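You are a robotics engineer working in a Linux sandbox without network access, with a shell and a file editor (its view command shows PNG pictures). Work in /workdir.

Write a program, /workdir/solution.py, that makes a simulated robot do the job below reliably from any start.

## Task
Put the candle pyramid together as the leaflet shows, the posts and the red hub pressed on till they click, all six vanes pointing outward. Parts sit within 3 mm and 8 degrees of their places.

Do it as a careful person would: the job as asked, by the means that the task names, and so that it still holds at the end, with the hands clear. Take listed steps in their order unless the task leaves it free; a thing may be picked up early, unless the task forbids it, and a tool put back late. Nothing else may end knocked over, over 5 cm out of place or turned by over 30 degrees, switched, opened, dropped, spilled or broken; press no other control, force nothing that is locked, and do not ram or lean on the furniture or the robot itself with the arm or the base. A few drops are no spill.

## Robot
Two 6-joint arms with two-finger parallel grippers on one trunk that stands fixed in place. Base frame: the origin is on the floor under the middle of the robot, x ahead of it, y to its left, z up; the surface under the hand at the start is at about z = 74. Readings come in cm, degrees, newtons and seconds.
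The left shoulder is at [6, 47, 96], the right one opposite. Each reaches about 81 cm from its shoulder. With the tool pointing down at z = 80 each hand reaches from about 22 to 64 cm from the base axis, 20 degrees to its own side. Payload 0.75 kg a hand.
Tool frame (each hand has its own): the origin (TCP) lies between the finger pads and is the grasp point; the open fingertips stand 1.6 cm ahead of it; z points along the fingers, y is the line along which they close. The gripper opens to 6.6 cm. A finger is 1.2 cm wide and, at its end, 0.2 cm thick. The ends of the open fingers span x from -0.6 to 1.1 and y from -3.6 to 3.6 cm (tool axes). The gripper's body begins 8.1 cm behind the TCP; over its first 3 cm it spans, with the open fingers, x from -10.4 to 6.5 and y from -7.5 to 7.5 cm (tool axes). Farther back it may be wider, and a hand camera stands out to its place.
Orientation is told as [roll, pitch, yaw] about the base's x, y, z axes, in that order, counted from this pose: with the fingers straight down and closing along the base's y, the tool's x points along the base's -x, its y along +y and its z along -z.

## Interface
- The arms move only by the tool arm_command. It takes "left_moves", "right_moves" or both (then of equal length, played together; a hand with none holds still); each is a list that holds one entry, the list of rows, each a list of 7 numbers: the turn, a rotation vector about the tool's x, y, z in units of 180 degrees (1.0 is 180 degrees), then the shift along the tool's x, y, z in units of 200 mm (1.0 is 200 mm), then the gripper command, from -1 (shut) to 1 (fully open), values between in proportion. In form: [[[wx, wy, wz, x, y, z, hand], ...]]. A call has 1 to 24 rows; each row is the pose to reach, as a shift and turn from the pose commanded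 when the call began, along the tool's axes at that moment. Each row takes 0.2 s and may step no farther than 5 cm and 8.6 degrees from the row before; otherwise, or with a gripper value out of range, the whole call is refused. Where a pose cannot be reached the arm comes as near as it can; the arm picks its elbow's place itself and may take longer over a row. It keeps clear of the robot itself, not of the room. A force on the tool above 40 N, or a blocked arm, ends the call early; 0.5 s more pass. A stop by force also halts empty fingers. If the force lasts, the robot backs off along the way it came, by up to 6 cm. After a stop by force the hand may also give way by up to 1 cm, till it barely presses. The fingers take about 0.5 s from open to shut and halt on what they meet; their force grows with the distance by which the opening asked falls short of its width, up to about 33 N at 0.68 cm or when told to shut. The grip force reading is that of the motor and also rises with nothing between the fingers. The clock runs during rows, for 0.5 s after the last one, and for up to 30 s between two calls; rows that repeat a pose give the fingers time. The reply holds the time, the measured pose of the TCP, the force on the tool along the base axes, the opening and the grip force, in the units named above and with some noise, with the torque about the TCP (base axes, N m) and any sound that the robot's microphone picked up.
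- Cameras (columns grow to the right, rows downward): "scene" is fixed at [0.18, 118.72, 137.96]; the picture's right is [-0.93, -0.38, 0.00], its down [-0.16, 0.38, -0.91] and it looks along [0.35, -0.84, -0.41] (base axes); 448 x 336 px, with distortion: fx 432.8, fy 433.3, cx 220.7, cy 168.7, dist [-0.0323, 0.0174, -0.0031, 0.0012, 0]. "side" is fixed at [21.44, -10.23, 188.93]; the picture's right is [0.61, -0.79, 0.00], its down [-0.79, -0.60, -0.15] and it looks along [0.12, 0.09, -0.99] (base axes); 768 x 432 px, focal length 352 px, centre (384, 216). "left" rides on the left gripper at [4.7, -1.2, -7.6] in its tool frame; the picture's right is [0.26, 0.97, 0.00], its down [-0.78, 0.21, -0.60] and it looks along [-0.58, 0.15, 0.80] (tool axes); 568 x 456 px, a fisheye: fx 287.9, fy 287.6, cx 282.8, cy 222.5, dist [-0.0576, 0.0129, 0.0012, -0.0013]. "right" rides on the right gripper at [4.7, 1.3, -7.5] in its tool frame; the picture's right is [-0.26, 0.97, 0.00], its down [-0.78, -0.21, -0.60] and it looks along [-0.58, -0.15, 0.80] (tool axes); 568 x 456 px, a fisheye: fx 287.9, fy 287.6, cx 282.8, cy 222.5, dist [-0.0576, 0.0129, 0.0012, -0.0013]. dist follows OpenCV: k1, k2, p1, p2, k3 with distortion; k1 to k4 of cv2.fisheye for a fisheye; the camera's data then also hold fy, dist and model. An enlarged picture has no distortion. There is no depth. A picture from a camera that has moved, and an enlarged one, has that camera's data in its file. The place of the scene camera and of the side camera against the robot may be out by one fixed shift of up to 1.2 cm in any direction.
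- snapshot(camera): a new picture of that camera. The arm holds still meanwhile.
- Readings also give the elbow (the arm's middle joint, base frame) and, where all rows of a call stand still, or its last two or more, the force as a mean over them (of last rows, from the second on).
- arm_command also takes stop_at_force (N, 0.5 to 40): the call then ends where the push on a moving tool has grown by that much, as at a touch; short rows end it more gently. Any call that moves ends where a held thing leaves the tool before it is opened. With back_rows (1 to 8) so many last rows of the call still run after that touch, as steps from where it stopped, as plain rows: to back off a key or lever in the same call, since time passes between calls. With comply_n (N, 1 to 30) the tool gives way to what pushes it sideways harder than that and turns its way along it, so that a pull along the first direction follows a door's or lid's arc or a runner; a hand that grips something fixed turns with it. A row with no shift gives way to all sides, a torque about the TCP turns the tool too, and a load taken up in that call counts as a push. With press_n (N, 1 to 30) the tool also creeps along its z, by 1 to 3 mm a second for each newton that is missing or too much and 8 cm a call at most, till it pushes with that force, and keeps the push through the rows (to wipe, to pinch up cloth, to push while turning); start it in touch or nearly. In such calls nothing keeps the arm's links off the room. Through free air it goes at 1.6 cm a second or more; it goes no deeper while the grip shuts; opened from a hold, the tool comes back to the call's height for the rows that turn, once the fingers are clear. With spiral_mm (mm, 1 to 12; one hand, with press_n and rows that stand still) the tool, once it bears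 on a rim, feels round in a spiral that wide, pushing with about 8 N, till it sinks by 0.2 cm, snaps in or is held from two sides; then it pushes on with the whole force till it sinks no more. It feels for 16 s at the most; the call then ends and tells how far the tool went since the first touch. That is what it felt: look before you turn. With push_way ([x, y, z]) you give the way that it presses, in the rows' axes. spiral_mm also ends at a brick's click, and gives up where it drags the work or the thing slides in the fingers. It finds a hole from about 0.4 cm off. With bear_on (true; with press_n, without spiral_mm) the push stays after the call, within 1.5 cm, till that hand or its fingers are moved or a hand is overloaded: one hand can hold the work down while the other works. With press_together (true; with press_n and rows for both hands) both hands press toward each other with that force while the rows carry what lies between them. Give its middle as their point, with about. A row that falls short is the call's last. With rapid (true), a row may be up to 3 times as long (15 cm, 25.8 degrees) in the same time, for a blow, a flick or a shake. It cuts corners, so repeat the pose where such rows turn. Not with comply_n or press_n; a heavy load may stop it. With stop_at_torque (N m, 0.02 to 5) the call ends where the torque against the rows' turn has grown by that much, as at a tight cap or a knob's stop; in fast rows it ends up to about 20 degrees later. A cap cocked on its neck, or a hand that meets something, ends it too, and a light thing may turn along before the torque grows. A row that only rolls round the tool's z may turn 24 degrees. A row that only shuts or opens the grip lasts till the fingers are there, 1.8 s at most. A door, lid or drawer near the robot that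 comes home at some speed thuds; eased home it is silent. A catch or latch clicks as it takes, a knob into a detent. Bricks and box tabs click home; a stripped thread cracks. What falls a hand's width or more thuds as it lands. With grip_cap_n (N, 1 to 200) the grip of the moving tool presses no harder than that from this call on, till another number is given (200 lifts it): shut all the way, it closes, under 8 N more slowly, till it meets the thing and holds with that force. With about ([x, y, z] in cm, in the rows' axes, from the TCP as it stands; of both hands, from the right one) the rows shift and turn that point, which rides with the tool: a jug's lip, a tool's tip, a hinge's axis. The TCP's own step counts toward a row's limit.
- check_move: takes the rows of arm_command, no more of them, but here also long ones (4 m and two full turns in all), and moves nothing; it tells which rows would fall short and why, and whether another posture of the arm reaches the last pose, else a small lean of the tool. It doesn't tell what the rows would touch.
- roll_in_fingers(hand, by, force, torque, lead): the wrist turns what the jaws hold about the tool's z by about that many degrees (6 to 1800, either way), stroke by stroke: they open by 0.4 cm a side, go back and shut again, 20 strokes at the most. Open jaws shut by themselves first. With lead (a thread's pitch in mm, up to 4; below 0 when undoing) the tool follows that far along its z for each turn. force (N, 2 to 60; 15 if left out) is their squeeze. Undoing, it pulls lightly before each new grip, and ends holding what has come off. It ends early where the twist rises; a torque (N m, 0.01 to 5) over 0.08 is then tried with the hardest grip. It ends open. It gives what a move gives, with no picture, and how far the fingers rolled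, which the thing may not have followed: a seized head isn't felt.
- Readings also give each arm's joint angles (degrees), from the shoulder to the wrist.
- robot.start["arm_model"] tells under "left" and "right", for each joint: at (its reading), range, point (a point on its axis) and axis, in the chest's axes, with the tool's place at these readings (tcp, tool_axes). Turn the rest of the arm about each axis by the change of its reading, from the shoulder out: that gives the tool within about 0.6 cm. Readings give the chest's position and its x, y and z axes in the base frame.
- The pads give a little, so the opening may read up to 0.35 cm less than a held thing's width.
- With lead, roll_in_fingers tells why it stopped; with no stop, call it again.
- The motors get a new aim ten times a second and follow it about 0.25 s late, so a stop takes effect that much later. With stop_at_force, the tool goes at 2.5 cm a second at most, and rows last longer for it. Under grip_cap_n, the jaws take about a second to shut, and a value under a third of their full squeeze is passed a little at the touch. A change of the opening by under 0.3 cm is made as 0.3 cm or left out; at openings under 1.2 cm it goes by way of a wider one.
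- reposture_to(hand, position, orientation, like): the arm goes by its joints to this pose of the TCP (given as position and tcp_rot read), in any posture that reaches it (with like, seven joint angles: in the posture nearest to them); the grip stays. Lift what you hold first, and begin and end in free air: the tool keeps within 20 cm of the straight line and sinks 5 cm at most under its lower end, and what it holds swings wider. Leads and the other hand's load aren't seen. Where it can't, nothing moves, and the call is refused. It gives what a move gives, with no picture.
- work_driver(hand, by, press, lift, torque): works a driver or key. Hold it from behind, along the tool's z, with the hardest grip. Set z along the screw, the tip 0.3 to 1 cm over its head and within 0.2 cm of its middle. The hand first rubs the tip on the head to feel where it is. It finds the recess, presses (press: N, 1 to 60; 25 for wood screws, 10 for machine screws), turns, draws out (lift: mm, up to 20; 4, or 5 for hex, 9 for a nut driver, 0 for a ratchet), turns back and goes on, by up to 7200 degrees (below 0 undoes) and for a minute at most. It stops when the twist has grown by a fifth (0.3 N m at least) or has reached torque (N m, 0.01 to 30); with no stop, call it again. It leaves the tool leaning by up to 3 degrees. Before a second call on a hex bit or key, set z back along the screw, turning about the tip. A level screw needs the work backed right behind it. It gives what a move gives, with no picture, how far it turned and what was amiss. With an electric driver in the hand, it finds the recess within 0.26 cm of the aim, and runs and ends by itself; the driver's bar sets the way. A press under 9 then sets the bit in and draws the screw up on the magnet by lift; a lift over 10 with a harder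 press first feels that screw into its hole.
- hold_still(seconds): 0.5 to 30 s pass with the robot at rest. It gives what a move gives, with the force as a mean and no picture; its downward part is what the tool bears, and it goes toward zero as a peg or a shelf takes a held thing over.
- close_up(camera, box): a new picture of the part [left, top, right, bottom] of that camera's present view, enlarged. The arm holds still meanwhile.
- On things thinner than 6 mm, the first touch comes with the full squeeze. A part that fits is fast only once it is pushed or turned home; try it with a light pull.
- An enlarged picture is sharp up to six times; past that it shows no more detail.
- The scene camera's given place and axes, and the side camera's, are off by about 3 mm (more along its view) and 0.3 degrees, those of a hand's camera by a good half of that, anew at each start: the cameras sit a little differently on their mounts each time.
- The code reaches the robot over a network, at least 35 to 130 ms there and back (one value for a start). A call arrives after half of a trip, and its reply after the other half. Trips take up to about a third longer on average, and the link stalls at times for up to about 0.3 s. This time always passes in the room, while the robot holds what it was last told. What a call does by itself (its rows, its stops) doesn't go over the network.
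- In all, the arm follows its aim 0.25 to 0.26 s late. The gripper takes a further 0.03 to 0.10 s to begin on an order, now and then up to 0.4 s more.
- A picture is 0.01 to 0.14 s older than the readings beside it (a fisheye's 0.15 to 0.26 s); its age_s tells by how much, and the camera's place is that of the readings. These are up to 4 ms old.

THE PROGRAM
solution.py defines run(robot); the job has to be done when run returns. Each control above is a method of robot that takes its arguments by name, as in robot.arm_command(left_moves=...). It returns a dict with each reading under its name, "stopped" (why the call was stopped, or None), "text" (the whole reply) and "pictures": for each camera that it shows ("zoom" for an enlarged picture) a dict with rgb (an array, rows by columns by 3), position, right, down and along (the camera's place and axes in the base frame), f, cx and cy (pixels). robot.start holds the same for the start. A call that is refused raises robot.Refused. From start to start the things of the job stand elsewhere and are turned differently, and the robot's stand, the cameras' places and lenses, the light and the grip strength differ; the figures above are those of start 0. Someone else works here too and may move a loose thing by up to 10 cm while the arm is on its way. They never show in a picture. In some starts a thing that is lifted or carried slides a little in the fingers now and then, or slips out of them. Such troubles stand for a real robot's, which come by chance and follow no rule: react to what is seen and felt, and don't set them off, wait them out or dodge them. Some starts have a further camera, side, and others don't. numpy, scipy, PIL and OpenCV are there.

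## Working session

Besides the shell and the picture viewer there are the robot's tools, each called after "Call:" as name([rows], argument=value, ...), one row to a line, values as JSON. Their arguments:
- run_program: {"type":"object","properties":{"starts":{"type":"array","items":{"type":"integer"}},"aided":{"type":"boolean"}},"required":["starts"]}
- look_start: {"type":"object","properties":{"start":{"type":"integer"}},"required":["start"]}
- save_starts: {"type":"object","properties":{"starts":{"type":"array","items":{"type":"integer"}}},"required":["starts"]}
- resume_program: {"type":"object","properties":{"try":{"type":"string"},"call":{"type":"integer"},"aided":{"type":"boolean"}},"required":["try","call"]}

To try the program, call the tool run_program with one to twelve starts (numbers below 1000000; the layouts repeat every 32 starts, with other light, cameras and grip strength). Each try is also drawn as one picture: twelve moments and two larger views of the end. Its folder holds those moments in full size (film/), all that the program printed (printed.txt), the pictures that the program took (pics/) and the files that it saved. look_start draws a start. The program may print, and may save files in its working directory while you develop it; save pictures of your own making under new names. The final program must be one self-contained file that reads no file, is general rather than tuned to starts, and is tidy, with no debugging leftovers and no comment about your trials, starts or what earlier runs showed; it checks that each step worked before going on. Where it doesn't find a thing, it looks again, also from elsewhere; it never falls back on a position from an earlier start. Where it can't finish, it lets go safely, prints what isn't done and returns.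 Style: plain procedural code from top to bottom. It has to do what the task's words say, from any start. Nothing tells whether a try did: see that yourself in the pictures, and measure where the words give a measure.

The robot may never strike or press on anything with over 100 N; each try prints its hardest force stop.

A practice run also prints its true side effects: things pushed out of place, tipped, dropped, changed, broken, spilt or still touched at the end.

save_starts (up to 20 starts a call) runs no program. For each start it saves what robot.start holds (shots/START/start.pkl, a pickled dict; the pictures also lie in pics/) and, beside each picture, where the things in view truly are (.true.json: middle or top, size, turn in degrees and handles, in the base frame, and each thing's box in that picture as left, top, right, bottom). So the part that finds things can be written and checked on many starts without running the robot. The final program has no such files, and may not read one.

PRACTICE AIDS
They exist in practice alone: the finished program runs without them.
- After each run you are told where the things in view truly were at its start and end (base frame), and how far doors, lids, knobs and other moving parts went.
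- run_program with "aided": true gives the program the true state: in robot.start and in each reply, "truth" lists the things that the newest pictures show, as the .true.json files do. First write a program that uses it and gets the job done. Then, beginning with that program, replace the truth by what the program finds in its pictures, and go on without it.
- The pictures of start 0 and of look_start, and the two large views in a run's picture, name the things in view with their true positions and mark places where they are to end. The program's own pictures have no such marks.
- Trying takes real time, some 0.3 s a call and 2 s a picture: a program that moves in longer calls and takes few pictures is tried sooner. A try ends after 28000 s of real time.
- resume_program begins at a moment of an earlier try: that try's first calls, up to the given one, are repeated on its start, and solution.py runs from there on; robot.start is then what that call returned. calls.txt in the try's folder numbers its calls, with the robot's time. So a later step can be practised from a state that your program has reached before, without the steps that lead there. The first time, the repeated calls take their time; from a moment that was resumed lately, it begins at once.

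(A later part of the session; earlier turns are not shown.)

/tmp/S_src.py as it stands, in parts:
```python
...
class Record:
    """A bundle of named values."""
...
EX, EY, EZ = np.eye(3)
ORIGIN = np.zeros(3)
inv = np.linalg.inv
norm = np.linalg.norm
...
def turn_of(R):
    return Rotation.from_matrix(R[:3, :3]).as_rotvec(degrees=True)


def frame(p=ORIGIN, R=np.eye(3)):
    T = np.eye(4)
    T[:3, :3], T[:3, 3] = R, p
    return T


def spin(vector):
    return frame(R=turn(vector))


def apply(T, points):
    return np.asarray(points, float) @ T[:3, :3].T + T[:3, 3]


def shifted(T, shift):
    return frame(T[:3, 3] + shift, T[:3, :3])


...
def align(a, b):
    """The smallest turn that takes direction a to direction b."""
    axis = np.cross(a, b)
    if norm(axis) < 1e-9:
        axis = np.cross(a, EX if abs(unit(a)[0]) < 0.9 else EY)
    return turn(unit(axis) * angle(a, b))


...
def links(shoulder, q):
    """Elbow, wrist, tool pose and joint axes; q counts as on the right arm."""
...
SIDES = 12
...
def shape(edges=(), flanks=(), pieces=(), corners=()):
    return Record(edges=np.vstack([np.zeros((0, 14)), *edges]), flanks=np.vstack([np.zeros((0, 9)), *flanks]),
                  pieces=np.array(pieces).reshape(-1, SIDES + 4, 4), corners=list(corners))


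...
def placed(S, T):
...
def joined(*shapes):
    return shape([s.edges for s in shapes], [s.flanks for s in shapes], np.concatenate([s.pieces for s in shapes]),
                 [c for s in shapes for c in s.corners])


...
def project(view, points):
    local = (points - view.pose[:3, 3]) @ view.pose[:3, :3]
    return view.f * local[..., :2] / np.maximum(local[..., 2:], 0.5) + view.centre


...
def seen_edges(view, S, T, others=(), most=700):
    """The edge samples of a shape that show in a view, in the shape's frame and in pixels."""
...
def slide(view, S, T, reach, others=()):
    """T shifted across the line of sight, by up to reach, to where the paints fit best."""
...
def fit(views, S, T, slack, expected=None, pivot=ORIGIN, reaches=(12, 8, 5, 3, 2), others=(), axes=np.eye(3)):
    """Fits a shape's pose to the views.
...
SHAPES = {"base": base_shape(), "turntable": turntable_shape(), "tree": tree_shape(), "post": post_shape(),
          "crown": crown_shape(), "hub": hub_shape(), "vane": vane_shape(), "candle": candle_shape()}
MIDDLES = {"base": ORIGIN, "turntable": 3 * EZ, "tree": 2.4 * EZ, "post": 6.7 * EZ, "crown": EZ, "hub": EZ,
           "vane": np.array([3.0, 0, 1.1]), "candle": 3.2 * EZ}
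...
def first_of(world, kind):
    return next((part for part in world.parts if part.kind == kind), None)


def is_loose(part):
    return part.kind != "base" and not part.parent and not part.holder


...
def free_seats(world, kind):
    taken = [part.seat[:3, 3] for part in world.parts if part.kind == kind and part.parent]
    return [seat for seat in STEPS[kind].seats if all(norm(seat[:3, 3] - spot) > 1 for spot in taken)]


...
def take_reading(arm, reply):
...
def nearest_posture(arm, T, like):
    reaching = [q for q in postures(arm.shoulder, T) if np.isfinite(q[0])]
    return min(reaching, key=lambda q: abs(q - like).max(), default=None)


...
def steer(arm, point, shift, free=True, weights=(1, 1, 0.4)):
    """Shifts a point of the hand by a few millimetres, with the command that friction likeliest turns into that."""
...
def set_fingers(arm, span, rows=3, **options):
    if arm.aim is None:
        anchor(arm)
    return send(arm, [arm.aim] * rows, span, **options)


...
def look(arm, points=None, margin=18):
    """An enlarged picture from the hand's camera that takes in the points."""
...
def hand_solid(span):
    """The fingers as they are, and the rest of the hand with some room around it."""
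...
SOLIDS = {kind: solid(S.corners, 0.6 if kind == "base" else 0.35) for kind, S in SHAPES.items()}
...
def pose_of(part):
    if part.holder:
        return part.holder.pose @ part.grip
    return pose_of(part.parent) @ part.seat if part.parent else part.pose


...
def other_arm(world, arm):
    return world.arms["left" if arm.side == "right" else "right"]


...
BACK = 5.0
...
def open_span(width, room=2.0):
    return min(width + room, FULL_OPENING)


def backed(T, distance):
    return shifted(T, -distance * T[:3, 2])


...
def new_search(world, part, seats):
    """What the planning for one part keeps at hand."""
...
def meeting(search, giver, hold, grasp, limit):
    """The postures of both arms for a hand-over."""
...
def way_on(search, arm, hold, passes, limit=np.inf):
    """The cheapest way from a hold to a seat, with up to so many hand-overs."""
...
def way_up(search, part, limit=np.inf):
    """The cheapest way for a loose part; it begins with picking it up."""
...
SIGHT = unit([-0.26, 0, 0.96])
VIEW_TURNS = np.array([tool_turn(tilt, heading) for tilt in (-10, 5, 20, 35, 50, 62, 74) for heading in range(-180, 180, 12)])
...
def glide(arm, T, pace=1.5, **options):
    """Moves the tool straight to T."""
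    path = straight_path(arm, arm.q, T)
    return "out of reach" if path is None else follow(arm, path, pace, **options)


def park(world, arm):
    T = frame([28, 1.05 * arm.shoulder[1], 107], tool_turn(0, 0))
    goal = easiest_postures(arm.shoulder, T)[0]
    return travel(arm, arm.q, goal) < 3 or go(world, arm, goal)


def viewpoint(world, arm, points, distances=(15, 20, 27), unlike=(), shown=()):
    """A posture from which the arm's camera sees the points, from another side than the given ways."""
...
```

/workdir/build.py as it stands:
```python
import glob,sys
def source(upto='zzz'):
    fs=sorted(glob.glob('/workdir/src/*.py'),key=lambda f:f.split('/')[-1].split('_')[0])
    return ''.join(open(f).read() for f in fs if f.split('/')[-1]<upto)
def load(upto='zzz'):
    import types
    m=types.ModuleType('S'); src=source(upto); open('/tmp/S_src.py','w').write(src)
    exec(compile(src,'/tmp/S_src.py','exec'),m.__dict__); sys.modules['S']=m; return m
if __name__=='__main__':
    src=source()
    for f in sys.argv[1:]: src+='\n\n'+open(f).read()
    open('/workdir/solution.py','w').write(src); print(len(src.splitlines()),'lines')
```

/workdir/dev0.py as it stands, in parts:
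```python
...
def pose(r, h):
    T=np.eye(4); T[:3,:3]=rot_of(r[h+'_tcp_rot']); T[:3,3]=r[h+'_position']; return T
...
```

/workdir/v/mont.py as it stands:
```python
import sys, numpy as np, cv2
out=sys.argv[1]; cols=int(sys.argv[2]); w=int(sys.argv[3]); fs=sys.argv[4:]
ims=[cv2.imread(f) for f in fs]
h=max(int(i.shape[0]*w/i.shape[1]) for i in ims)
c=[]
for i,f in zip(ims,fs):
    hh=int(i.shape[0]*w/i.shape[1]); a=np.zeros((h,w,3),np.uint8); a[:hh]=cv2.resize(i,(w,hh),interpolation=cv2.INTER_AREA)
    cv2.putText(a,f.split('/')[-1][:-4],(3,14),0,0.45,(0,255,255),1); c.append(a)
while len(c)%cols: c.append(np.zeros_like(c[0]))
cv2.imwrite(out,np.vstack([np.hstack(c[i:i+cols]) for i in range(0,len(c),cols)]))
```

```bash
cd /workdir && cat > src/i_see.py <<'EOF'


# ------------------------------------------------------- seeing known parts

SYMMETRY = {"base": 120, "turntable": 120, "crown": 120, "hub": 60}
ROUND = ("turntable", "tree", "post", "hub", "candle")
REACHES = (18, 12, 8, 5, 3, 2)


def blockers(world, views, shown):
    """The pieces of the hands and of other things that may hide the shown parts from the views."""
    things = [(hand_solid(round(arm.opening, 1)), arm.pose, 2 if any(v.arm is arm for v in views) else None)
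              for arm in world.arms.values()]
    things += [(SOLIDS[p.kind], pose_of(p), None) for p in world.parts if p not in shown]
    target, pieces = corners_of(*shown), [np.zeros((0, SIDES + 4, 4))]
    for body, T, count in things:
        for view in views:
            box, pixels = project(view, target), project(view, apply(T, body.corners))
            if np.all(pixels.max(0) > box.min(0) - 20) and np.all(pixels.min(0) < box.max(0) + 20):
                pieces.append(body.planes[:count] @ inv(T))
                break
    return np.concatenate(pieces)


def corners_of(*parts):
    return np.vstack([apply(pose_of(part), SOLIDS[part.kind].corners) for part in parts])


def look_at(arm, *parts):
    return look(arm, corners_of(*parts), 25)


def best_spin(views, S, T, others, widest):
    """T turned about its z to where the holes, and whatever else is not round, fit best."""
    reach = np.hypot(*S.edges[:, :2].T)
    radial = abs((S.edges[:, :2] * S.edges[:, 3:5]).sum(1)) > 0.02 * reach
    marks = shape([S.edges[radial]], [S.flanks[norm(S.flanks[:, :2], axis=1) > 1]], S.pieces)
    tries = [(fit(views, marks, T @ spin(a * EZ), (0.1, 0.1, 8, 0.03, 0.03, 0.03), reaches=(11, 4), others=others,
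                  axes=T[:3, :3]), a) for a in np.arange(-widest, widest + 1, 10)]
    return max(tries, key=lambda t: t[0].score * t[0].count / (t[0].count + 15) - abs(t[1]) / 3000)[0].pose


def refit(world, views, part, slack, search=0.0, widest=0, axes=np.eye(3)):
    """Fits a part, with those that stand on it, near its believed pose.

    It may lie as far off as search, and be turned about its z by up to widest."""
    standing = [p for p in world.parts if p.parent is part and p.kind in ("tree", "post", "vane")]
    S = joined(SHAPES[part.kind], *[placed(SHAPES[p.kind], p.seat) for p in standing])
    T, middle, others = pose_of(part), MIDDLES[part.kind], blockers(world, views, [part] + standing)
    best = fit(views, S, T, slack, T, middle, REACHES, others, axes)
    if search:
        start = slide(views[0], S, T, search, others)
        if norm(apply(start, middle) - apply(best.pose, middle)) > 0.1:
            found = fit(views, S, start, slack, start, middle, REACHES, others, axes)
            best = found if found.score > best.score + 0.02 else best
    if widest:
        start = best_spin(views, S, best.pose, others, widest if standing else min(widest, SYMMETRY[part.kind] // 2))
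        if norm(turn_of(inv(start) @ best.pose)) > 2:
            best = fit(views, S, start, slack, start, middle, REACHES[2:], others, axes)
    best.sure = best.score > 0.25 and best.count > 30
    return best


def see_hold(world, arm, views, search=0.0):
    """Measures how the part lies in the fingers. Returns whether it is there."""
    found = refit(world, views, arm.load, (5, 10, 5, 0.4, 0.15, 0.4), search, 0, arm.pose[:3, :3])
    if found.sure:
        arm.load.grip = inv(arm.pose) @ found.pose
    return found.sure


def believe(world, part, T):
    """Takes over a part's pose as seen; a seated part moves or turns what it sits on."""
    if part.holder:
        part.grip = inv(part.holder.pose) @ T
    elif is_loose(part):
        part.pose = T
    else:
        base, old = first_of(world, "base"), pose_of(part)
        by = spin(turn_of(inv(old) @ T)[2] * EZ)
        base.pose = shifted(base.pose, (T - old)[:3, 3] * [1, 1, 0])
        if part.kind in ("turntable", "hub"):
            first_of(world, "turntable").seat = first_of(world, "turntable").seat @ by
        elif part is base:
            base.pose = base.pose @ by


def motion_of(kind, old, new):
    """What takes a part from the old pose to the new, leaving out a round part's turn about its axis."""
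    R = align(old[:3, 2], new[:3, 2]) if kind in ROUND else new[:3, :3] @ old[:3, :3].T
    return frame(new[:3, 3] - R @ old[:3, 3], R)
EOF
cat > src/k_do.py <<'EOF'


# ------------------------------------------------------ gripping and handing over

def settle(arm, point, tolerance=0.15):
    for _ in range(3):
        if norm(point - arm.pose[:3, 3]) > tolerance:
            steer(arm, arm.pose[:3, 3], point - arm.pose[:3, 3], weights=(1, 1, 1))


def reach_for(world, arm, part, grasp, q):
    """Brings the open fingers round a part, by sight. Returns its pose as this hand sees it, or None."""
    T, start, views = links(arm.shoulder, q)[2], pose_of(part), []
    if not go(world, arm, nearest_posture(arm, backed(T, BACK), q), open_span(grasp.width)):
        return None
    slack = (4, 4, 4, 0.6, 0.6, 0.6) if part.holder else (4, 4, 6, 1, 1, 0.3)
    for back, search, widest in ((1.8, 2.5, 60 * (part.kind in SYMMETRY)), (0, 0, 0)):
        views.append(look_at(arm, part))
        found = refit(world, views, part, slack, search, widest)
        if not found.sure:
            part.lost = True
            return None
        believe(world, part, found.pose)
        goal = motion_of(part.kind, start, found.pose) @ T
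        if norm(goal[:3, 3] - T[:3, 3]) > 2 or norm(turn_of(inv(T) @ goal)) > 20:
            return None
        if glide(arm, backed(goal, back), 0.8 + back / 3):
            return None
    settle(arm, goal[:3, 3])
    return found.pose


def shut_on(arm, part, grasp, seen):
    """Shuts the fingers. Returns where that leaves the part in them, or None if they are empty."""
    set_fingers(arm, 0, 5)
    if arm.opening < 0.6 * grasp.width - 0.75:
        return None
    grip = inv(grasp.shut) @ grasp.pose @ inv(arm.pose) @ seen
    return shifted(grip, -(grip @ motion_grip(part, grasp, grip))[1, 3] * EY)


def motion_grip(part, grasp, grip):
    """The grasp in the part's frame; on a round part it may have come to lie at any bearing."""
    return inv(grip) @ motion_of(part.kind, inv(grasp.shut), grip) if part.kind in ROUND else grasp.shut


def take_hold(arm, part, grasp, grip):
    part.holder, part.grip, part.grasp, arm.load = arm, grip, grasp, part


def let_go(arm):
    """Opens the fingers a little and draws them back."""
    set_fingers(arm, open_span(max(arm.opening, 0.3), 1.4), 4)
    for back in (BACK, BACK / 2):
        if glide(arm, backed(arm.pose, back), 1.0) != "out of reach":
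            break


def lose(arm):
    """Notes that the hand's part is no longer in it."""
    part, arm.load = arm.load, None
    part.pose, part.holder, part.lost = pose_of(part), None, True


def pick(world, part, way):
    arm, grasp = way.arm, way.grasp
    seen = reach_for(world, arm, part, grasp, way.stance.q)
    if seen is None:
        return False
    grip = shut_on(arm, part, grasp, seen)
    if grip is None:
        part.lost = True
        let_go(arm)
        return False
    take_hold(arm, part, grasp, grip)
    glide(arm, shifted(arm.pose, 3.5 * EZ), 1.0, free=False)
    if not see_hold(world, arm, [look_at(arm, part)], 0.8):
        lose(arm)
    return arm.load is part


def hand_over(world, part, way):
    giver, taker = part.holder, other_arm(world, part.holder)
    if not go(world, giver, way.meeting.giving):
        return False
    seen = reach_for(world, taker, part, way.grasp, way.meeting.taking)
    if seen is None:
        return False
    grip = shut_on(taker, part, way.grasp, seen)
    if grip is None:
        let_go(taker)
        return False
    giver.load = None
    take_hold(taker, part, way.grasp, grip)
    let_go(giver)
    if not see_hold(world, taker, [look_at(taker, part)], 0.8):
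        lose(taker)
    return taker.load is part


def hold_of(part):
    """The grasp as it is by the last measurement."""
    G = inv(part.grip)
    return Record(pose=G, shut=G, width=max(part.holder.opening, 0.2) + 0.2, final=part.grasp.final, source=None)
EOF
cat > v/dev.py <<'EOF'
np.set_printoptions(precision=2,suppress=True,linewidth=200)
import pickle as _pk, time as _tm, os as _os, re as _re
class Trace:
    def __init__(s,robot,n=0): s._r=robot; s.start=robot.start; s.Refused=robot.Refused; s.n=n; s.t=0; s.last=None
    def __getattr__(s,name):
        f=getattr(s._r,name)
        def g(**k):
            s.n+=1; r=f(**k); s.t=r.get('time_s',s.t); s.last=r
            extra=[l for l in r.get('text','').split('\n') if _re.search('click|thud|crack|sound|heard|slid|left the',l)]
            if r.get('stopped') or extra: print('   [%d] %s STOP=%s %s'%(s.n,name,r.get('stopped'),extra))
            return r
        return g
DBG=Record(n=0,moves=[],robot=None)
def say(*a): print('[%d %.0fs]'%(DBG.robot.n,DBG.robot.t),*a,flush=True)
def snap(tag,view,items=()):
    im=np.clip(view.rgb,0,255).astype(np.uint8)[:,:,::-1].copy()
    for S,T in items:
        E=seen_edges(view,S,T,most=1500)
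        for p in E.pixels.round().astype(int): im[p[1]:p[1]+2,p[0]:p[0]+1]=(255,60,255)
    DBG.n+=1; cv2.putText(im,'%d %s'%(DBG.n,tag),(4,20),0,0.65,(0,255,255),2); cv2.imwrite('d%03d_%s.jpg'%(DBG.n,tag.split()[0]),im,[1,85])
_follow=follow
def follow(arm,path,*a,**k):
    s=_follow(arm,path,*a,**k)
    if s: say('follow:',s,arm.q-path[-1])
    return s
_refit=refit
def refit(world,views,part,*a,**k):
    t=_tm.time(); old=pose_of(part); f=_refit(world,views,part,*a,**k); m=MIDDLES[part.kind]
    snap('%s %.2f n%d'%(part.kind,f.score,f.count),views[-1],[(SHAPES[part.kind],f.pose)])
    say('  d%d fit'%DBG.n,part.kind,views[-1].arm.side[0],'%.2f n%d'%(f.score,f.count),'turn',turn_of(f.pose@inv(old)).round(1),'shift',apply(f.pose,m)-apply(old,m),'%.1fs'%(_tm.time()-t))
    return f
_go=go
def go(world,arm,goal,*a,**k):
    r=_go(world,arm,goal,*a,**k)
    if not r: say('go failed',arm.side,arm.q,goal)
    return r
def save(world,name):
    arms=list(world.arms.values()); keep=[(a.robot,a.reply) for a in arms]; r=world.robot
    for a in arms: a.robot=None; a.reply=None
    world.robot=None
    class P(_pk.Pickler):
        def reducer_override(s,o):
            if isinstance(o,Record): return (__import__('argparse').Namespace,(),o.__dict__)
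            return NotImplemented
    with open(name+'.pkl','wb') as f: P(f).dump((world,r.n))
    for a,(x,y) in zip(arms,keep): a.robot,a.reply=x,y
    world.robot=r; say('saved',name)
def restore(robot,path):
    class U(_pk.Unpickler):
        def find_class(s,m,n): return Record if n=='Namespace' else super().find_class(m,n)
    world,n=U(open(path,'rb')).load(); robot=DBG.robot=world.robot=Trace(robot,n)
    for a in world.arms.values(): a.robot=robot; take_reading(a,robot.start); a.aim=None
    for p in world.parts: p.__dict__.setdefault('spoiled',{}); p.__dict__.setdefault('lost',False)
    return world
EOF
cat > v/run11.py <<'EOF'
def run(robot):
    W=restore(robot,'/workdir/runs/022_start0/c5.pkl'); L,R=W.arms.values(); hub=first_of(W,'hub')
    part=[p for p in W.parts if p.kind=='vane'][2]
    park(W,L)
    s=new_search(W,part,free_seats(W,'vane')); w=way_up(s,part); say('plan',w.cost,w.arm.side,w.grasp.width)
    ok=pick(W,part,w); say('picked',ok,R.opening)
    if not ok: return
    s=new_search(W,part,free_seats(W,'vane')); w=way_on(s,part.holder,hold_of(part),2); say('plan',w.cost,w.act)
    ok=hand_over(W,part,w); say('passed',ok,L.opening)
    if not ok: return
    park(W,R)
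    s=new_search(W,part,free_seats(W,'vane')); w=way_on(s,part.holder,hold_of(part),2); say('plan',w.cost,w.act,w.stance.pose[:3,2]); seat=w.seat
    go(W,L,nearest_posture(L,shifted(w.stance.pose,3.5*EZ),w.stance.q))
    v=look_at(L,part,hub); f=refit(W,[v],hub,(1,1,8,.5,.5,.4),1.5,180); believe(W,hub,f.pose); see_hold(W,L,[v])
    pts=np.vstack([corners_of(hub),apply(pose_of(hub)@seat,[[0,0,0],[0,0,2],[0,0,4]])])
    q=viewpoint(W,R,pts,(15,20),[EZ],[hub]); go(W,R,q)
    v=look_at(R,part,hub); refit(W,[v],hub,(1,1,8,.5,.5,.4),1.5,20); refit(W,[v],part,(3,3,3,.5,.5,.5),1)
    W.seat=seat; save(W,'c6')
EOF
python3 build.py v/dev.py v/run11.py
```

```text
1577 lines
```

Call:
resume_program(try="022_start0", call=268)

```text
start 0: the program ran to its end; ended at 470 s after 37 calls; force stops 0; side effects: pyramid vane2 is still touched; picture: runs/023_start0/film.png
truly, at the start (base frame, cm): pyramid base middle [46.3, 4.2, 75.9], turned -7.0 degrees; turntable middle [55.0, 23.2, 84.2], turned -90.0 degrees; fir tree middle [29.5, 32.2, 77.4], turned 118.0 degrees; candle middle [33.5, -26.3, 77.7], turned -90.0 degrees; fir tree middle [40.9, 40.5, 77.4], turned -98.0 degrees; candle middle [33.5, -31.8, 77.7], turned -90.0 degrees; fir tree middle [40.3, 27.7, 77.4], turned 133.0 degrees; candle middle [33.5, -37.3, 77.7], turned -90.0 degrees; three-armed crown middle [55.0, 39.9, 75.3], turned -38.0 degrees; vane middle [49.1, -29.4, 75.4], turned -108.0 degrees; vane middle [44.6, -16.3, 75.1], turned 153.0 degrees; vane middle [49.0, -40.6, 75.1], turned -92.0 degrees; vane middle [37.3, -45.5, 75.1], turned -57.0 degrees; vane middle [65.6, -26.7, 75.1], turned -35.0 degrees; vane middle [69.6, -38.9, 75.1], turned -92.0 degrees;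 post middle [36.0, 41.7, 82.4], turned -90.0 degrees
truly, at the end (base frame, cm): pyramid base middle [46.3, 4.2, 75.9], turned -7.0 degrees; turntable middle [46.4, 4.2, 85.2], turned -105.0 degrees; fir tree middle [44.0, 6.6, 80.8], turned 32.0 degrees; candle middle [33.5, -26.3, 77.7], turned -90.0 degrees; fir tree middle [48.7, 47.5, 75.2], turned -32.0 degrees; candle middle [33.5, -31.8, 77.7], turned -90.0 degrees; fir tree middle [45.5, 1.0, 80.8], turned 50.0 degrees; candle middle [33.5, -37.3, 77.7], turned -90.0 degrees; three-armed crown middle [45.4, 2.8, 91.2], turned -127.0 degrees; vane middle [49.1, -29.4, 75.4], turned -108.0 degrees; vane middle [44.6, -16.3, 75.1], turned 153.0 degrees; vane middle [39.5, 5.7, 99.9], turned 167.0 degrees; vane middle [37.3, -45.5, 75.1], turned -57.0 degrees; vane middle [65.6, -26.7, 75.1], turned -35.0 degrees; vane middle [69.6, -38.9, 75.1], turned -92.0 degrees; post middle [42.0, -1.6, 83.3], turned -70.0 degrees
[268 0s] plan 5.860625447212667 right 1.25
[272 409s]   d1 fit vane r 0.84 n218 turn [-4.6 -0.8 -0. ] shift [ 0.11  0.1  -0.07] 0.1s
[274 411s]   d2 fit vane r 0.79 n434 turn [-0.3  0.2 -0.3] shift [ 0.01 -0.    0.01] 0.1s
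[279 418s]   d3 fit vane r 0.86 n34 turn [ 0.1 -0.4  0.3] shift [ 0.01  0.14 -0.01] 0.1s
[279 418s] picked True 0.09
[279 418s] plan 3.887864695713034 pass
[285 434s]   d4 fit vane l 0.74 n138 turn [0.  0.1 0.8] shift [ 0.04  0.19 -0.09] 0.1s
[287 436s]   d5 fit vane l 0.57 n276 turn [-0.1 -0.7  0.9] shift [-0.06 -0.09 -0.  ] 0.1s
[295 447s]   d6 fit vane l 0.63 n126 turn [ 0.2  0.9 -1.5] shift [-0.04 -0.23 -0.  ] 0.1s
[295 447s] passed True 1.08
[297 455s] plan 0.6601664687941906 place [ 0.24 -0.04 -0.97]
[301 464s]   d7 fit hub l 0.81 n105 turn [ 0.1 -0.1 -0.2] shift [0.11 0.06 0.11] 0.1s
[301 464s]   d8 fit vane l 0.87 n120 turn [ 0.3 -0.5 -0.4] shift [ 0.06 -0.08 -0.11] 0.0s
[305 470s]   d9 fit hub r 0.57 n202 turn [ 0.   0.2 -0. ] shift [0.23 0.13 0.07] 0.1s
[305 470s]   d10 fit vane r 0.98 n39 turn [ 0.4  0.2 -0.4] shift [ 0.09 -0.   -0.02] 0.1s
[305 470s] saved c6
```

```bash
cd /workdir && python3 v/mont.py v/a.png 4 440 runs/023_start0/d0{01,02,03,04,06,07,08,10}*.jpg
```

```text
(no output)
```

View /workdir/v/a.png

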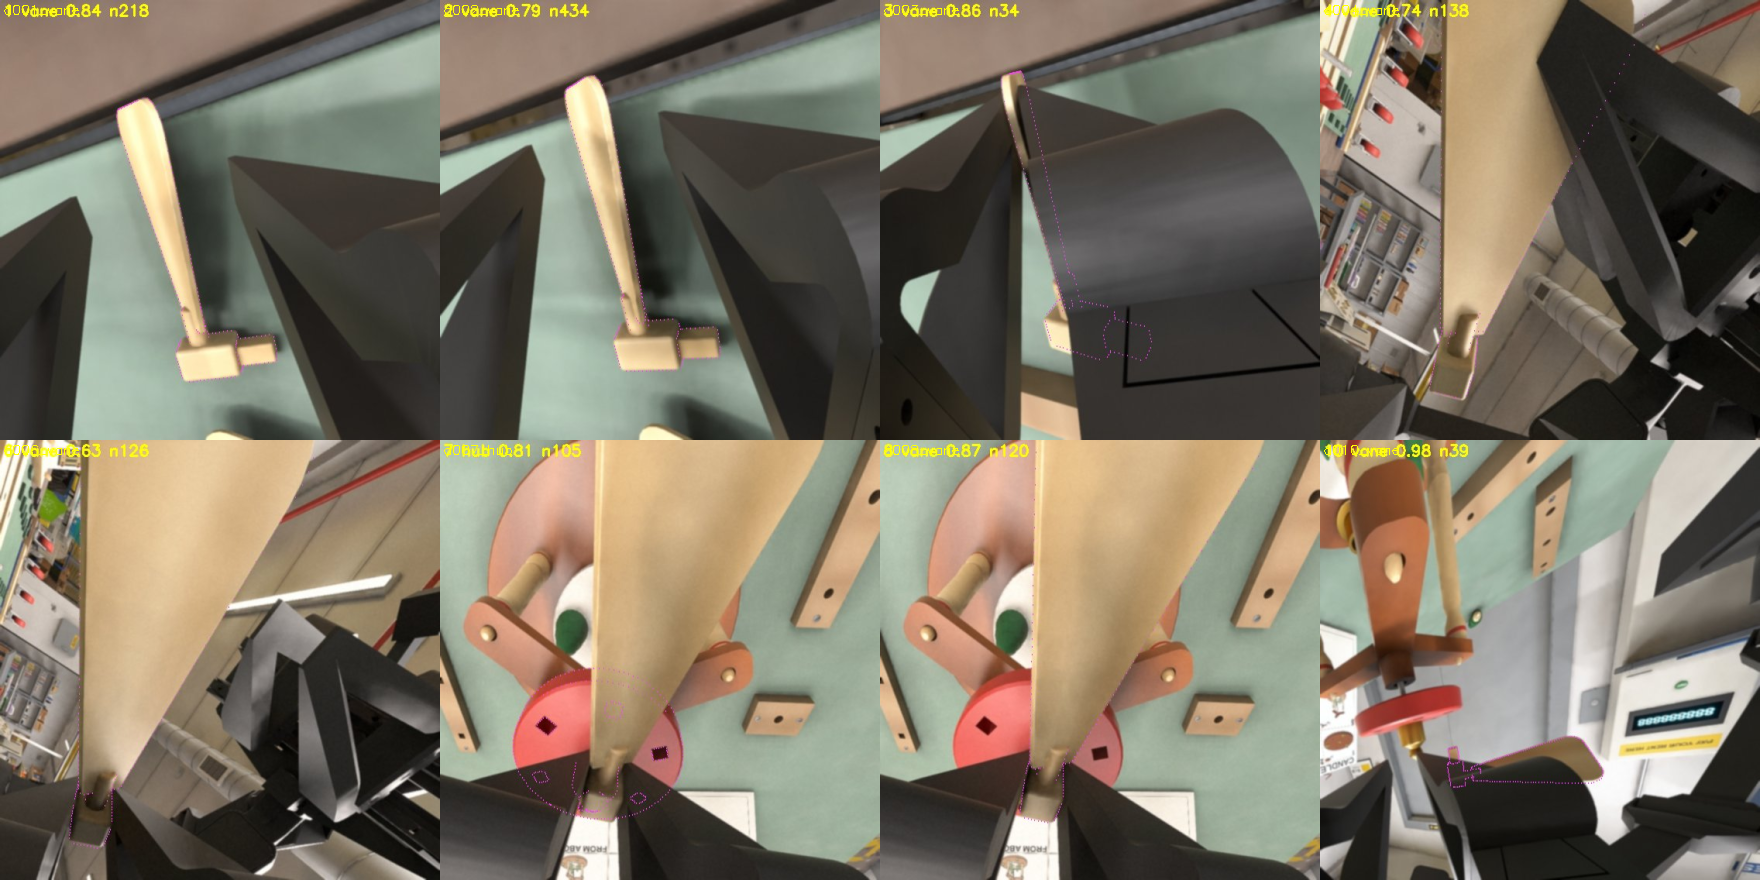

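```bash
cd /workdir && cat > v/run12.py <<'EOF'
def run(robot):
    global VIEW_TURNS
    W=restore(robot,'/workdir/runs/023_start0/c6.pkl'); L,R=W.arms.values(); hub=first_of(W,'hub'); part=L.load; seat=W.seat
    z=(VIEW_TURNS@SIGHT)[:,2]; VIEW_TURNS=VIEW_TURNS[(z<-0.3)&(z>-0.65)]
    pts=np.vstack([corners_of(hub),apply(pose_of(hub)@seat,[[0,0,0],[0,0,2],[0,0,4]])])
    go(W,R,viewpoint(W,R,pts,(15,18),[],[hub]),6.6)
    tip=np.array([0,0,-1.2]); goal=pose_of(hub)@seat
    tool=lambda h: goal@frame(h*EZ)@inv(part.grip)
    err=lambda: goal[:3,:3].T@(apply(pose_of(part),tip)-goal[:3,3])
    def step(h,free=True,off=ORIGIN):
        steer(L,apply(pose_of(part),tip),goal[:3,:3]@(h*EZ+off-err()),free); return '(%2.0f %2.0f|%3.0f)'%tuple(100*err())
    def measure(tag,use=True,widest=0):
        nonlocal goal
        v=look(L,np.vstack([corners_of(hub),apply(pose_of(part),[[0,0,2],[4,0,1]])]),25); f=_refit(W,[v],hub,(1,1,8,.5,.5,.4),0,widest); g=_refit(W,[v],part,(5,10,5,0.4,0.15,0.4),0,0,L.pose[:3,:3])
        E=inv(f.pose@seat)@g.pose; believe(W,hub,f.pose); snap(tag,v,[(SHAPES['hub'],f.pose),(SHAPES['vane'],g.pose)])
        u=look(R,np.vstack([corners_of(hub),apply(pose_of(part),[[0,0,2],[4,0,1]])]),15); h=_refit(W,[u],hub,(1,1,8,.5,.5,.4),0,0); u.pose=f.pose@inv(h.pose)@u.pose
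        k=_refit(W,[v,u],part,(5,10,5,0.4,0.15,0.4),0,0,L.pose[:3,:3]); F=inv(f.pose@seat)@k.pose; snap(tag,u,[(SHAPES['hub'],f.pose),(SHAPES['vane'],k.pose)])
        say(tag,'d%d'%DBG.n,'read',(100*err()).round(),'own %.2f %.2f'%(f.score,g.score),(100*apply(E,tip)).round(),turn_of(E).round(1),'both %.2f %.2f'%(h.score,k.score),(100*apply(F,tip)).round(),turn_of(F).round(1),'F',L.force)
        if use: goal=f.pose@seat; part.grip=inv(L.pose)@k.pose
    glide(L,tool(2.2),0.8); measure('hover',True,20)
    for n in range(10):
        glide(L,tool(1.9),0.6)
        measure('hover',True,20)
        out=[step(0.45),step(0.25)]
        for i in range(4):
            if norm(err()[:2])<0.05 and err()[2]<0.3: break
            out.append(step(0.15))
        out+=[step(-0.15,False),step(-0.4,False)]; say(*out)
        measure('in',False)
EOF
python3 build.py v/dev.py v/run12.py
```

```text
1588 lines
```

Call:
resume_program(try="023_start0", call=305)

```text
start 0: the program ran to its end; ended at 582 s after 118 calls; force stops 0; side effects: pyramid vane2 is still touched; picture: runs/024_start0/film.png
truly, at the start (base frame, cm): pyramid base middle [46.3, 4.2, 75.9], turned -7.0 degrees; turntable middle [55.0, 23.2, 84.2], turned -90.0 degrees; fir tree middle [29.5, 32.2, 77.4], turned 118.0 degrees; candle middle [33.5, -26.3, 77.7], turned -90.0 degrees; fir tree middle [40.9, 40.5, 77.4], turned -98.0 degrees; candle middle [33.5, -31.8, 77.7], turned -90.0 degrees; fir tree middle [40.3, 27.7, 77.4], turned 133.0 degrees; candle middle [33.5, -37.3, 77.7], turned -90.0 degrees; three-armed crown middle [55.0, 39.9, 75.3], turned -38.0 degrees; vane middle [49.1, -29.4, 75.4], turned -108.0 degrees; vane middle [44.6, -16.3, 75.1], turned 153.0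 degrees; vane middle [49.0, -40.6, 75.1], turned -92.0 degrees; vane middle [37.3, -45.5, 75.1], turned -57.0 degrees; vane middle [65.6, -26.7, 75.1], turned -35.0 degrees; vane middle [69.6, -38.9, 75.1], turned -92.0 degrees; post middle [36.0, 41.7, 82.4], turned -90.0 degrees
truly, at the end (base frame, cm): pyramid base middle [46.3, 4.2, 75.9], turned -7.0 degrees; turntable middle [46.4, 4.1, 85.3], turned -105.0 degrees; fir tree middle [44.1, 6.5, 80.8], turned 32.0 degrees; candle middle [33.5, -26.3, 77.7], turned -90.0 degrees; fir tree middle [48.7, 47.5, 75.2], turned -32.0 degrees; candle middle [33.5, -31.8, 77.7], turned -90.0 degrees; fir tree middle [45.5, 0.9, 80.8], turned 50.0 degrees; candle middle [33.5, -37.3, 77.7], turned -90.0 degrees; three-armed crown middle [45.3, 2.9, 91.2], turned -127.0 degrees; vane middle [49.1, -29.4, 75.4], turned -108.0 degrees; vane middle [44.6, -16.3, 75.1], turned 153.0 degrees; vane middle [39.8, 6.1, 97.3], turned 168.0 degrees; vane middle [37.3, -45.5, 75.1], turned -57.0 degrees; vane middle [65.6, -26.7, 75.1], turned -35.0 degrees; vane middle [69.6, -38.9, 75.1], turned -92.0 degrees; post middle [42.0, -1.6, 83.3], turned -70.0 degrees
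[357 521s] in d18 read [-1. -4. 14.] own 0.61 0.83 [-18. -17.   9.] [ 4.2 -2.6  8.1] both 0.75 0.54 [-7. -6. 16.] [ 6.4 -4.3  8.3] F [ 5.9 -6.6  6. ]
[360 523s] hover d20 read [ 3.  2. 63.] own 0.83 0.81 [-12. -46.  66.] [ 1.1  1.2 -9.1] both 0.76 0.78 [-38. -57.  60.] [-2.   4.7 -9.5] F [ 7.  -9.5  1. ]
[367 532s] (-0 -11| 60) (-1 -7| 17) (-0 -7| 21) (-0 -6| 26) ( 0 -5| 28) (-9  4| 13) (-13  7| -2)
[369 532s] in d22 read [-13.   7.  -2.] own 0.66 0.82 [ -9.   3. -13.] [-2.8  5.2 -9.4] both 0.75 0.78 [-5.  8. -4.] [-1.9  5.6 -9.6] F [ 5.2 -7.9  3.7]
[372 534s] hover d24 read [ 6. -2. 74.] own 0.70 0.83 [ 7. 54. 65.] [-0.2 -0.9 10.4] both 0.78 0.54 [36. 79. 78.] [ 3.6 -5.2 10.2] F [-7.9  9.1 -3.4]
[379 544s] (-15 -2| 75) (-10 -7| 47) (-7 -6| 22) (-6 -6| 22) (-4 -0| 12) (-9  3| 11) (-13  7| 13)
[381 544s] in d26 read [-13.   7.  13.] own 0.55 0.79 [-17.  -9.  10.] [ 4.4 -3.6 10.9] both 0.75 0.55 [-2.  0. 24.] [ 5.5 -4.3 11. ] F [ 5.4 -7.2  7.6]
[384 546s] hover d28 read [ 7. 13. 68.] own 0.82 0.80 [ -6. -44.  74.] [  1.1   1.5 -10.2] both 0.76 0.79 [-33. -59.  66.] [ -2.9   5.6 -10.4] F [ 6.9 -8.8  1.7]
[390 554s] ( 3  7| 54) ( 8  5| 25) ( 3  8| 25) (-2 -4| 25) (-3 -6|  5) (-4 11| -1)
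[392 554s] in d30 read [-4. 11. -1.] own 0.44 0.85 [13. 15. 11.] [-3.1  6.2 -8.1] both 0.17 0.76 [ 1. 19.  3.] [-2.2  5.2 -8.1] F [ 2.6 -3.3  4.7]
[395 556s] hover d32 read [-5.  5. 68.] own 0.72 0.84 [-9. 55. 64.] [ 0.2 -0.8  9.5] both 0.77 0.54 [19. 78. 78.] [ 3.7 -4.7  9.3] F [-5.3  5.8 -2.3]
[399 562s] ( 2  0| 28) (-0  1| 29) (-8  8| 17) (-4  6| 15)
[401 562s] in d34 read [-4.  6. 15.] own 0.61 0.83 [-15.  -2.   8.] [ 4.1 -3.7  9.8] both 0.75 0.57 [ 0.  9. 21.] [ 5.5 -4.9  9.9] F [ 5.4 -7.4  6.2]
[404 564s] hover d36 read [ 8. 19. 56.] own 0.79 0.78 [  1. -30.  58.] [ 1.1  1.2 -9.3] both 0.75 0.79 [-34. -41.  52.] [-2.1  5.2 -9.7] F [ 5.9 -8.2  0.4]
[410 572s] (19 -4| 33) ( 5  7| 33) ( 8  5| 18) ( 5 -0| 17) ( 3  1|  5) ( 2 -2|-19)
[412 572s] in d38 read [  2.  -2. -19.] own 0.34 0.81 [  2. -16. -28.] [ -3.8   5.6 -10.5] both 0.12 0.64 [ 21.  -9. -14.] [ -3.    6.9 -10.8] F [ 4.4 -7.7  3.8]
[415 574s] hover d40 read [18.  1. 72.] own 0.66 0.81 [18. 63. 68.] [-0.6 -0.7 11.4] both 0.77 0.45 [29. 61. 81.] [-1.4 -3.5 10.8] F [-7.5  9.5 -3.5]
[421 581s] (-2 -6| 16) (-5 -4| 16) (-4 -4| 16) (-3 -3| 15) (-17 10| 18) (-17 11| 16)
[423 581s] in d42 read [-17.  11.  16.] own 0.61 0.84 [-12.  -1.   5.] [ 0.3 -0.5 12.2] both 0.77 0.43 [-15. -12. -14.] [ 0.2 -6.7 11.6] F [ 4.5 -7.2  8.4]
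```

```bash
cd /workdir && head -24 runs/024_start0/printed.txt | cut -c1-220; ls runs/024_start0 | head -60 | tr '\n' ' '; python3 v/mont.py v/a.png 4 440 runs/024_start0/d0{01,02,05,06,07,08,11,12}*.jpg
```

```text
[313 480s] hover d2 read [10. -1. 70.] own 0.61 0.88 [ -3. -92.  63.] [  0.1  -0.5 -16.6] both 0.54 0.79 [  3. -93.  67.] [ -0.1  -0.4 -16.6] F [ 1.2 -1.4 -1.7]
[316 483s] hover d4 read [-8.  1. 66.] own 0.85 0.85 [-19.  85.  64.] [ 0.1  0.2 16.5] both 0.73 0.80 [-24.  83.  64.] [-0.1  1.  16.5] F [-2.3  4.9 -0.4]
[321 489s] (-9  9|  8) ( 6 -2| 13) (-2  3| 17) ( 2 -1|  7) (-2  3|  4)
[323 489s] in d6 read [-2.  3.  4.] own 0.74 0.82 [-2. 11. -1.] [ 0.5 -1.2 16.7] both 0.73 0.75 [-4. 10.  3.] [ 0.5 -1.8 16.6] F [ 6.  -8.   3.1]
[326 492s] hover d8 read [-3. -3. 50.] own 0.59 0.87 [-18. -90.  47.] [ -0.2  -1.  -17.1] both 0.54 0.80 [-20. -90.  51.] [ -0.4  -0.1 -17.2] F [ 6.4 -8.3  1.4]
[334 502s] ( 8  0| 34) (-2 13| 28) (-3  8| 28) (-3  7| 27) (-3  4| 27) (-1  2| 25) ( 1  1|  5) ( 1  1| -5)
[336 502s] in d10 read [ 1.  1. -5.] own 0.49 0.86 [ 17. -10.  -4.] [  0.4  -0.3 -17.6] both 0.14 0.82 [11. -7. -5.] [  0.7   0.4 -17.5] F [ 6.  -7.9  6.5]
[339 504s] hover d12 read [-5. -4. 76.] own 0.86 0.85 [-11.  91.  73.] [ 0.5 -0.5 17. ] both 0.75 0.80 [-12.  88.  75.] [-0.4  0.2 17. ] F [-7.1 10.2 -3. ]
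[345 512s] (-9 -16|  9) ( 7  6| 13) ( 1  6| 15) (-1  4| 16) ( 1  1| -2) ( 0  2| -4)
[347 512s] in d14 read [ 0.  2. -4.] own 0.86 0.76 [ 2.  2. -4.] [ 0.4 -0.7 16.8] both 0.73 0.78 [ 0.  4. -2.] [ 0.8 -0.4 16.8] F [ 7.  -9.   5.2]
[350 515s] hover d16 read [  3. -11.  55.] own 0.72 0.87 [-1. 44. 54.] [ 1.1 -0.8  9.4] both 0.76 0.55 [27. 64. 66.] [ 3.9 -5.   9. ] F [  7.1 -11.4   3. ]
[355 521s] (-7 -3| 59) ( 3 -6| 16) (-2 -2| 17) (-1 -3| 16) (-1 -4| 14)
[357 521s] in d18 read [-1. -4. 14.] own 0.61 0.83 [-18. -17.   9.] [ 4.2 -2.6  8.1] both 0.75 0.54 [-7. -6. 16.] [ 6.4 -4.3  8.3] F [ 5.9 -6.6  6. ]
[360 523s] hover d20 read [ 3.  2. 63.] own 0.83 0.81 [-12. -46.  66.] [ 1.1  1.2 -9.1] both 0.76 0.78 [-38. -57.  60.] [-2.   4.7 -9.5] F [ 7.  -9.5  1. ]
[367 532s] (-0 -11| 60) (-1 -7| 17) (-0 -7| 21) (-0 -6| 26) ( 0 -5| 28) (-9  4| 13) (-13  7| -2)
[369 532s] in d22 read [-13.   7.  -2.] own 0.66 0.82 [ -9.   3. -13.] [-2.8  5.2 -9.4] both 0.75 0.78 [-5.  8. -4.] [-1.9  5.6 -9.6] F [ 5.2 -7.9  3.7]
[372 534s] hover d24 read [ 6. -2. 74.] own 0.70 0.83 [ 7. 54. 65.] [-0.2 -0.9 10.4] both 0.78 0.54 [36. 79. 78.] [ 3.6 -5.2 10.2] F [-7.9  9.1 -3.4]
[379 544s] (-15 -2| 75) (-10 -7| 47) (-7 -6| 22) (-6 -6| 22) (-4 -0| 12) (-9  3| 11) (-13  7| 13)
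[381 544s] in d26 read [-13.   7.  13.] own 0.55 0.79 [-17.  -9.  10.] [ 4.4 -3.6 10.9] both 0.75 0.55 [-2.  0. 24.] [ 5.5 -4.3 11. ] F [ 5.4 -7.2  7.6]
[384 546s] hover d28 read [ 7. 13. 68.] own 0.82 0.80 [ -6. -44.  74.] [  1.1   1.5 -10.2] both 0.76 0.79 [-33. -59.  66.] [ -2.9   5.6 -10.4] F [ 6.9 -8.8  1.7]
[390 554s] ( 3  7| 54) ( 8  5| 25) ( 3  8| 25) (-2 -4| 25) (-3 -6|  5) (-4 11| -1)
[392 554s] in d30 read [-4. 11. -1.] own 0.44 0.85 [13. 15. 11.] [-3.1  6.2 -8.1] both 0.17 0.76 [ 1. 19.  3.] [-2.2  5.2 -8.1] F [ 2.6 -3.3  4.7]
[395 556s] hover d32 read [-5.  5. 68.] own 0.72 0.84 [-9. 55. 64.] [ 0.2 -0.8  9.5] both 0.77 0.54 [19. 78. 78.] [ 3.7 -4.7  9.3] F [-5.3  5.8 -2.3]
[399 562s] ( 2  0| 28) (-0  1| 29) (-8  8| 17) (-4  6| 15)
calls.txt d001_hover.jpg d002_hover.jpg d003_hover.jpg d004_hover.jpg d005_in.jpg d006_in.jpg d007_hover.jpg d008_hover.jpg d009_in.jpg d010_in.jpg d011_hover.jpg d012_hover.jpg d013_in.jpg d014_in.jpg d015_hover.jpg d016_hover.jpg d017_in.jpg d018_in.jpg d019_hover.jpg d020_hover.jpg d021_in.jpg d022_in.jpg d023_hover.jpg d024_hover.jpg d025_in.jpg d026_in.jpg d027_hover.jpg d028_hover.jpg d029_in.jpg d030_in.jpg d031_hover.jpg d032_hover.jpg d033_in.jpg d034_in.jpg d035_hover.jpg d036_hover.jpg d037_in.jpg d038_in.jpg d039_hover.jpg d040_hover.jpg d041_in.jpg d042_in.jpg film film.png pics printed.txt solution.py 
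```

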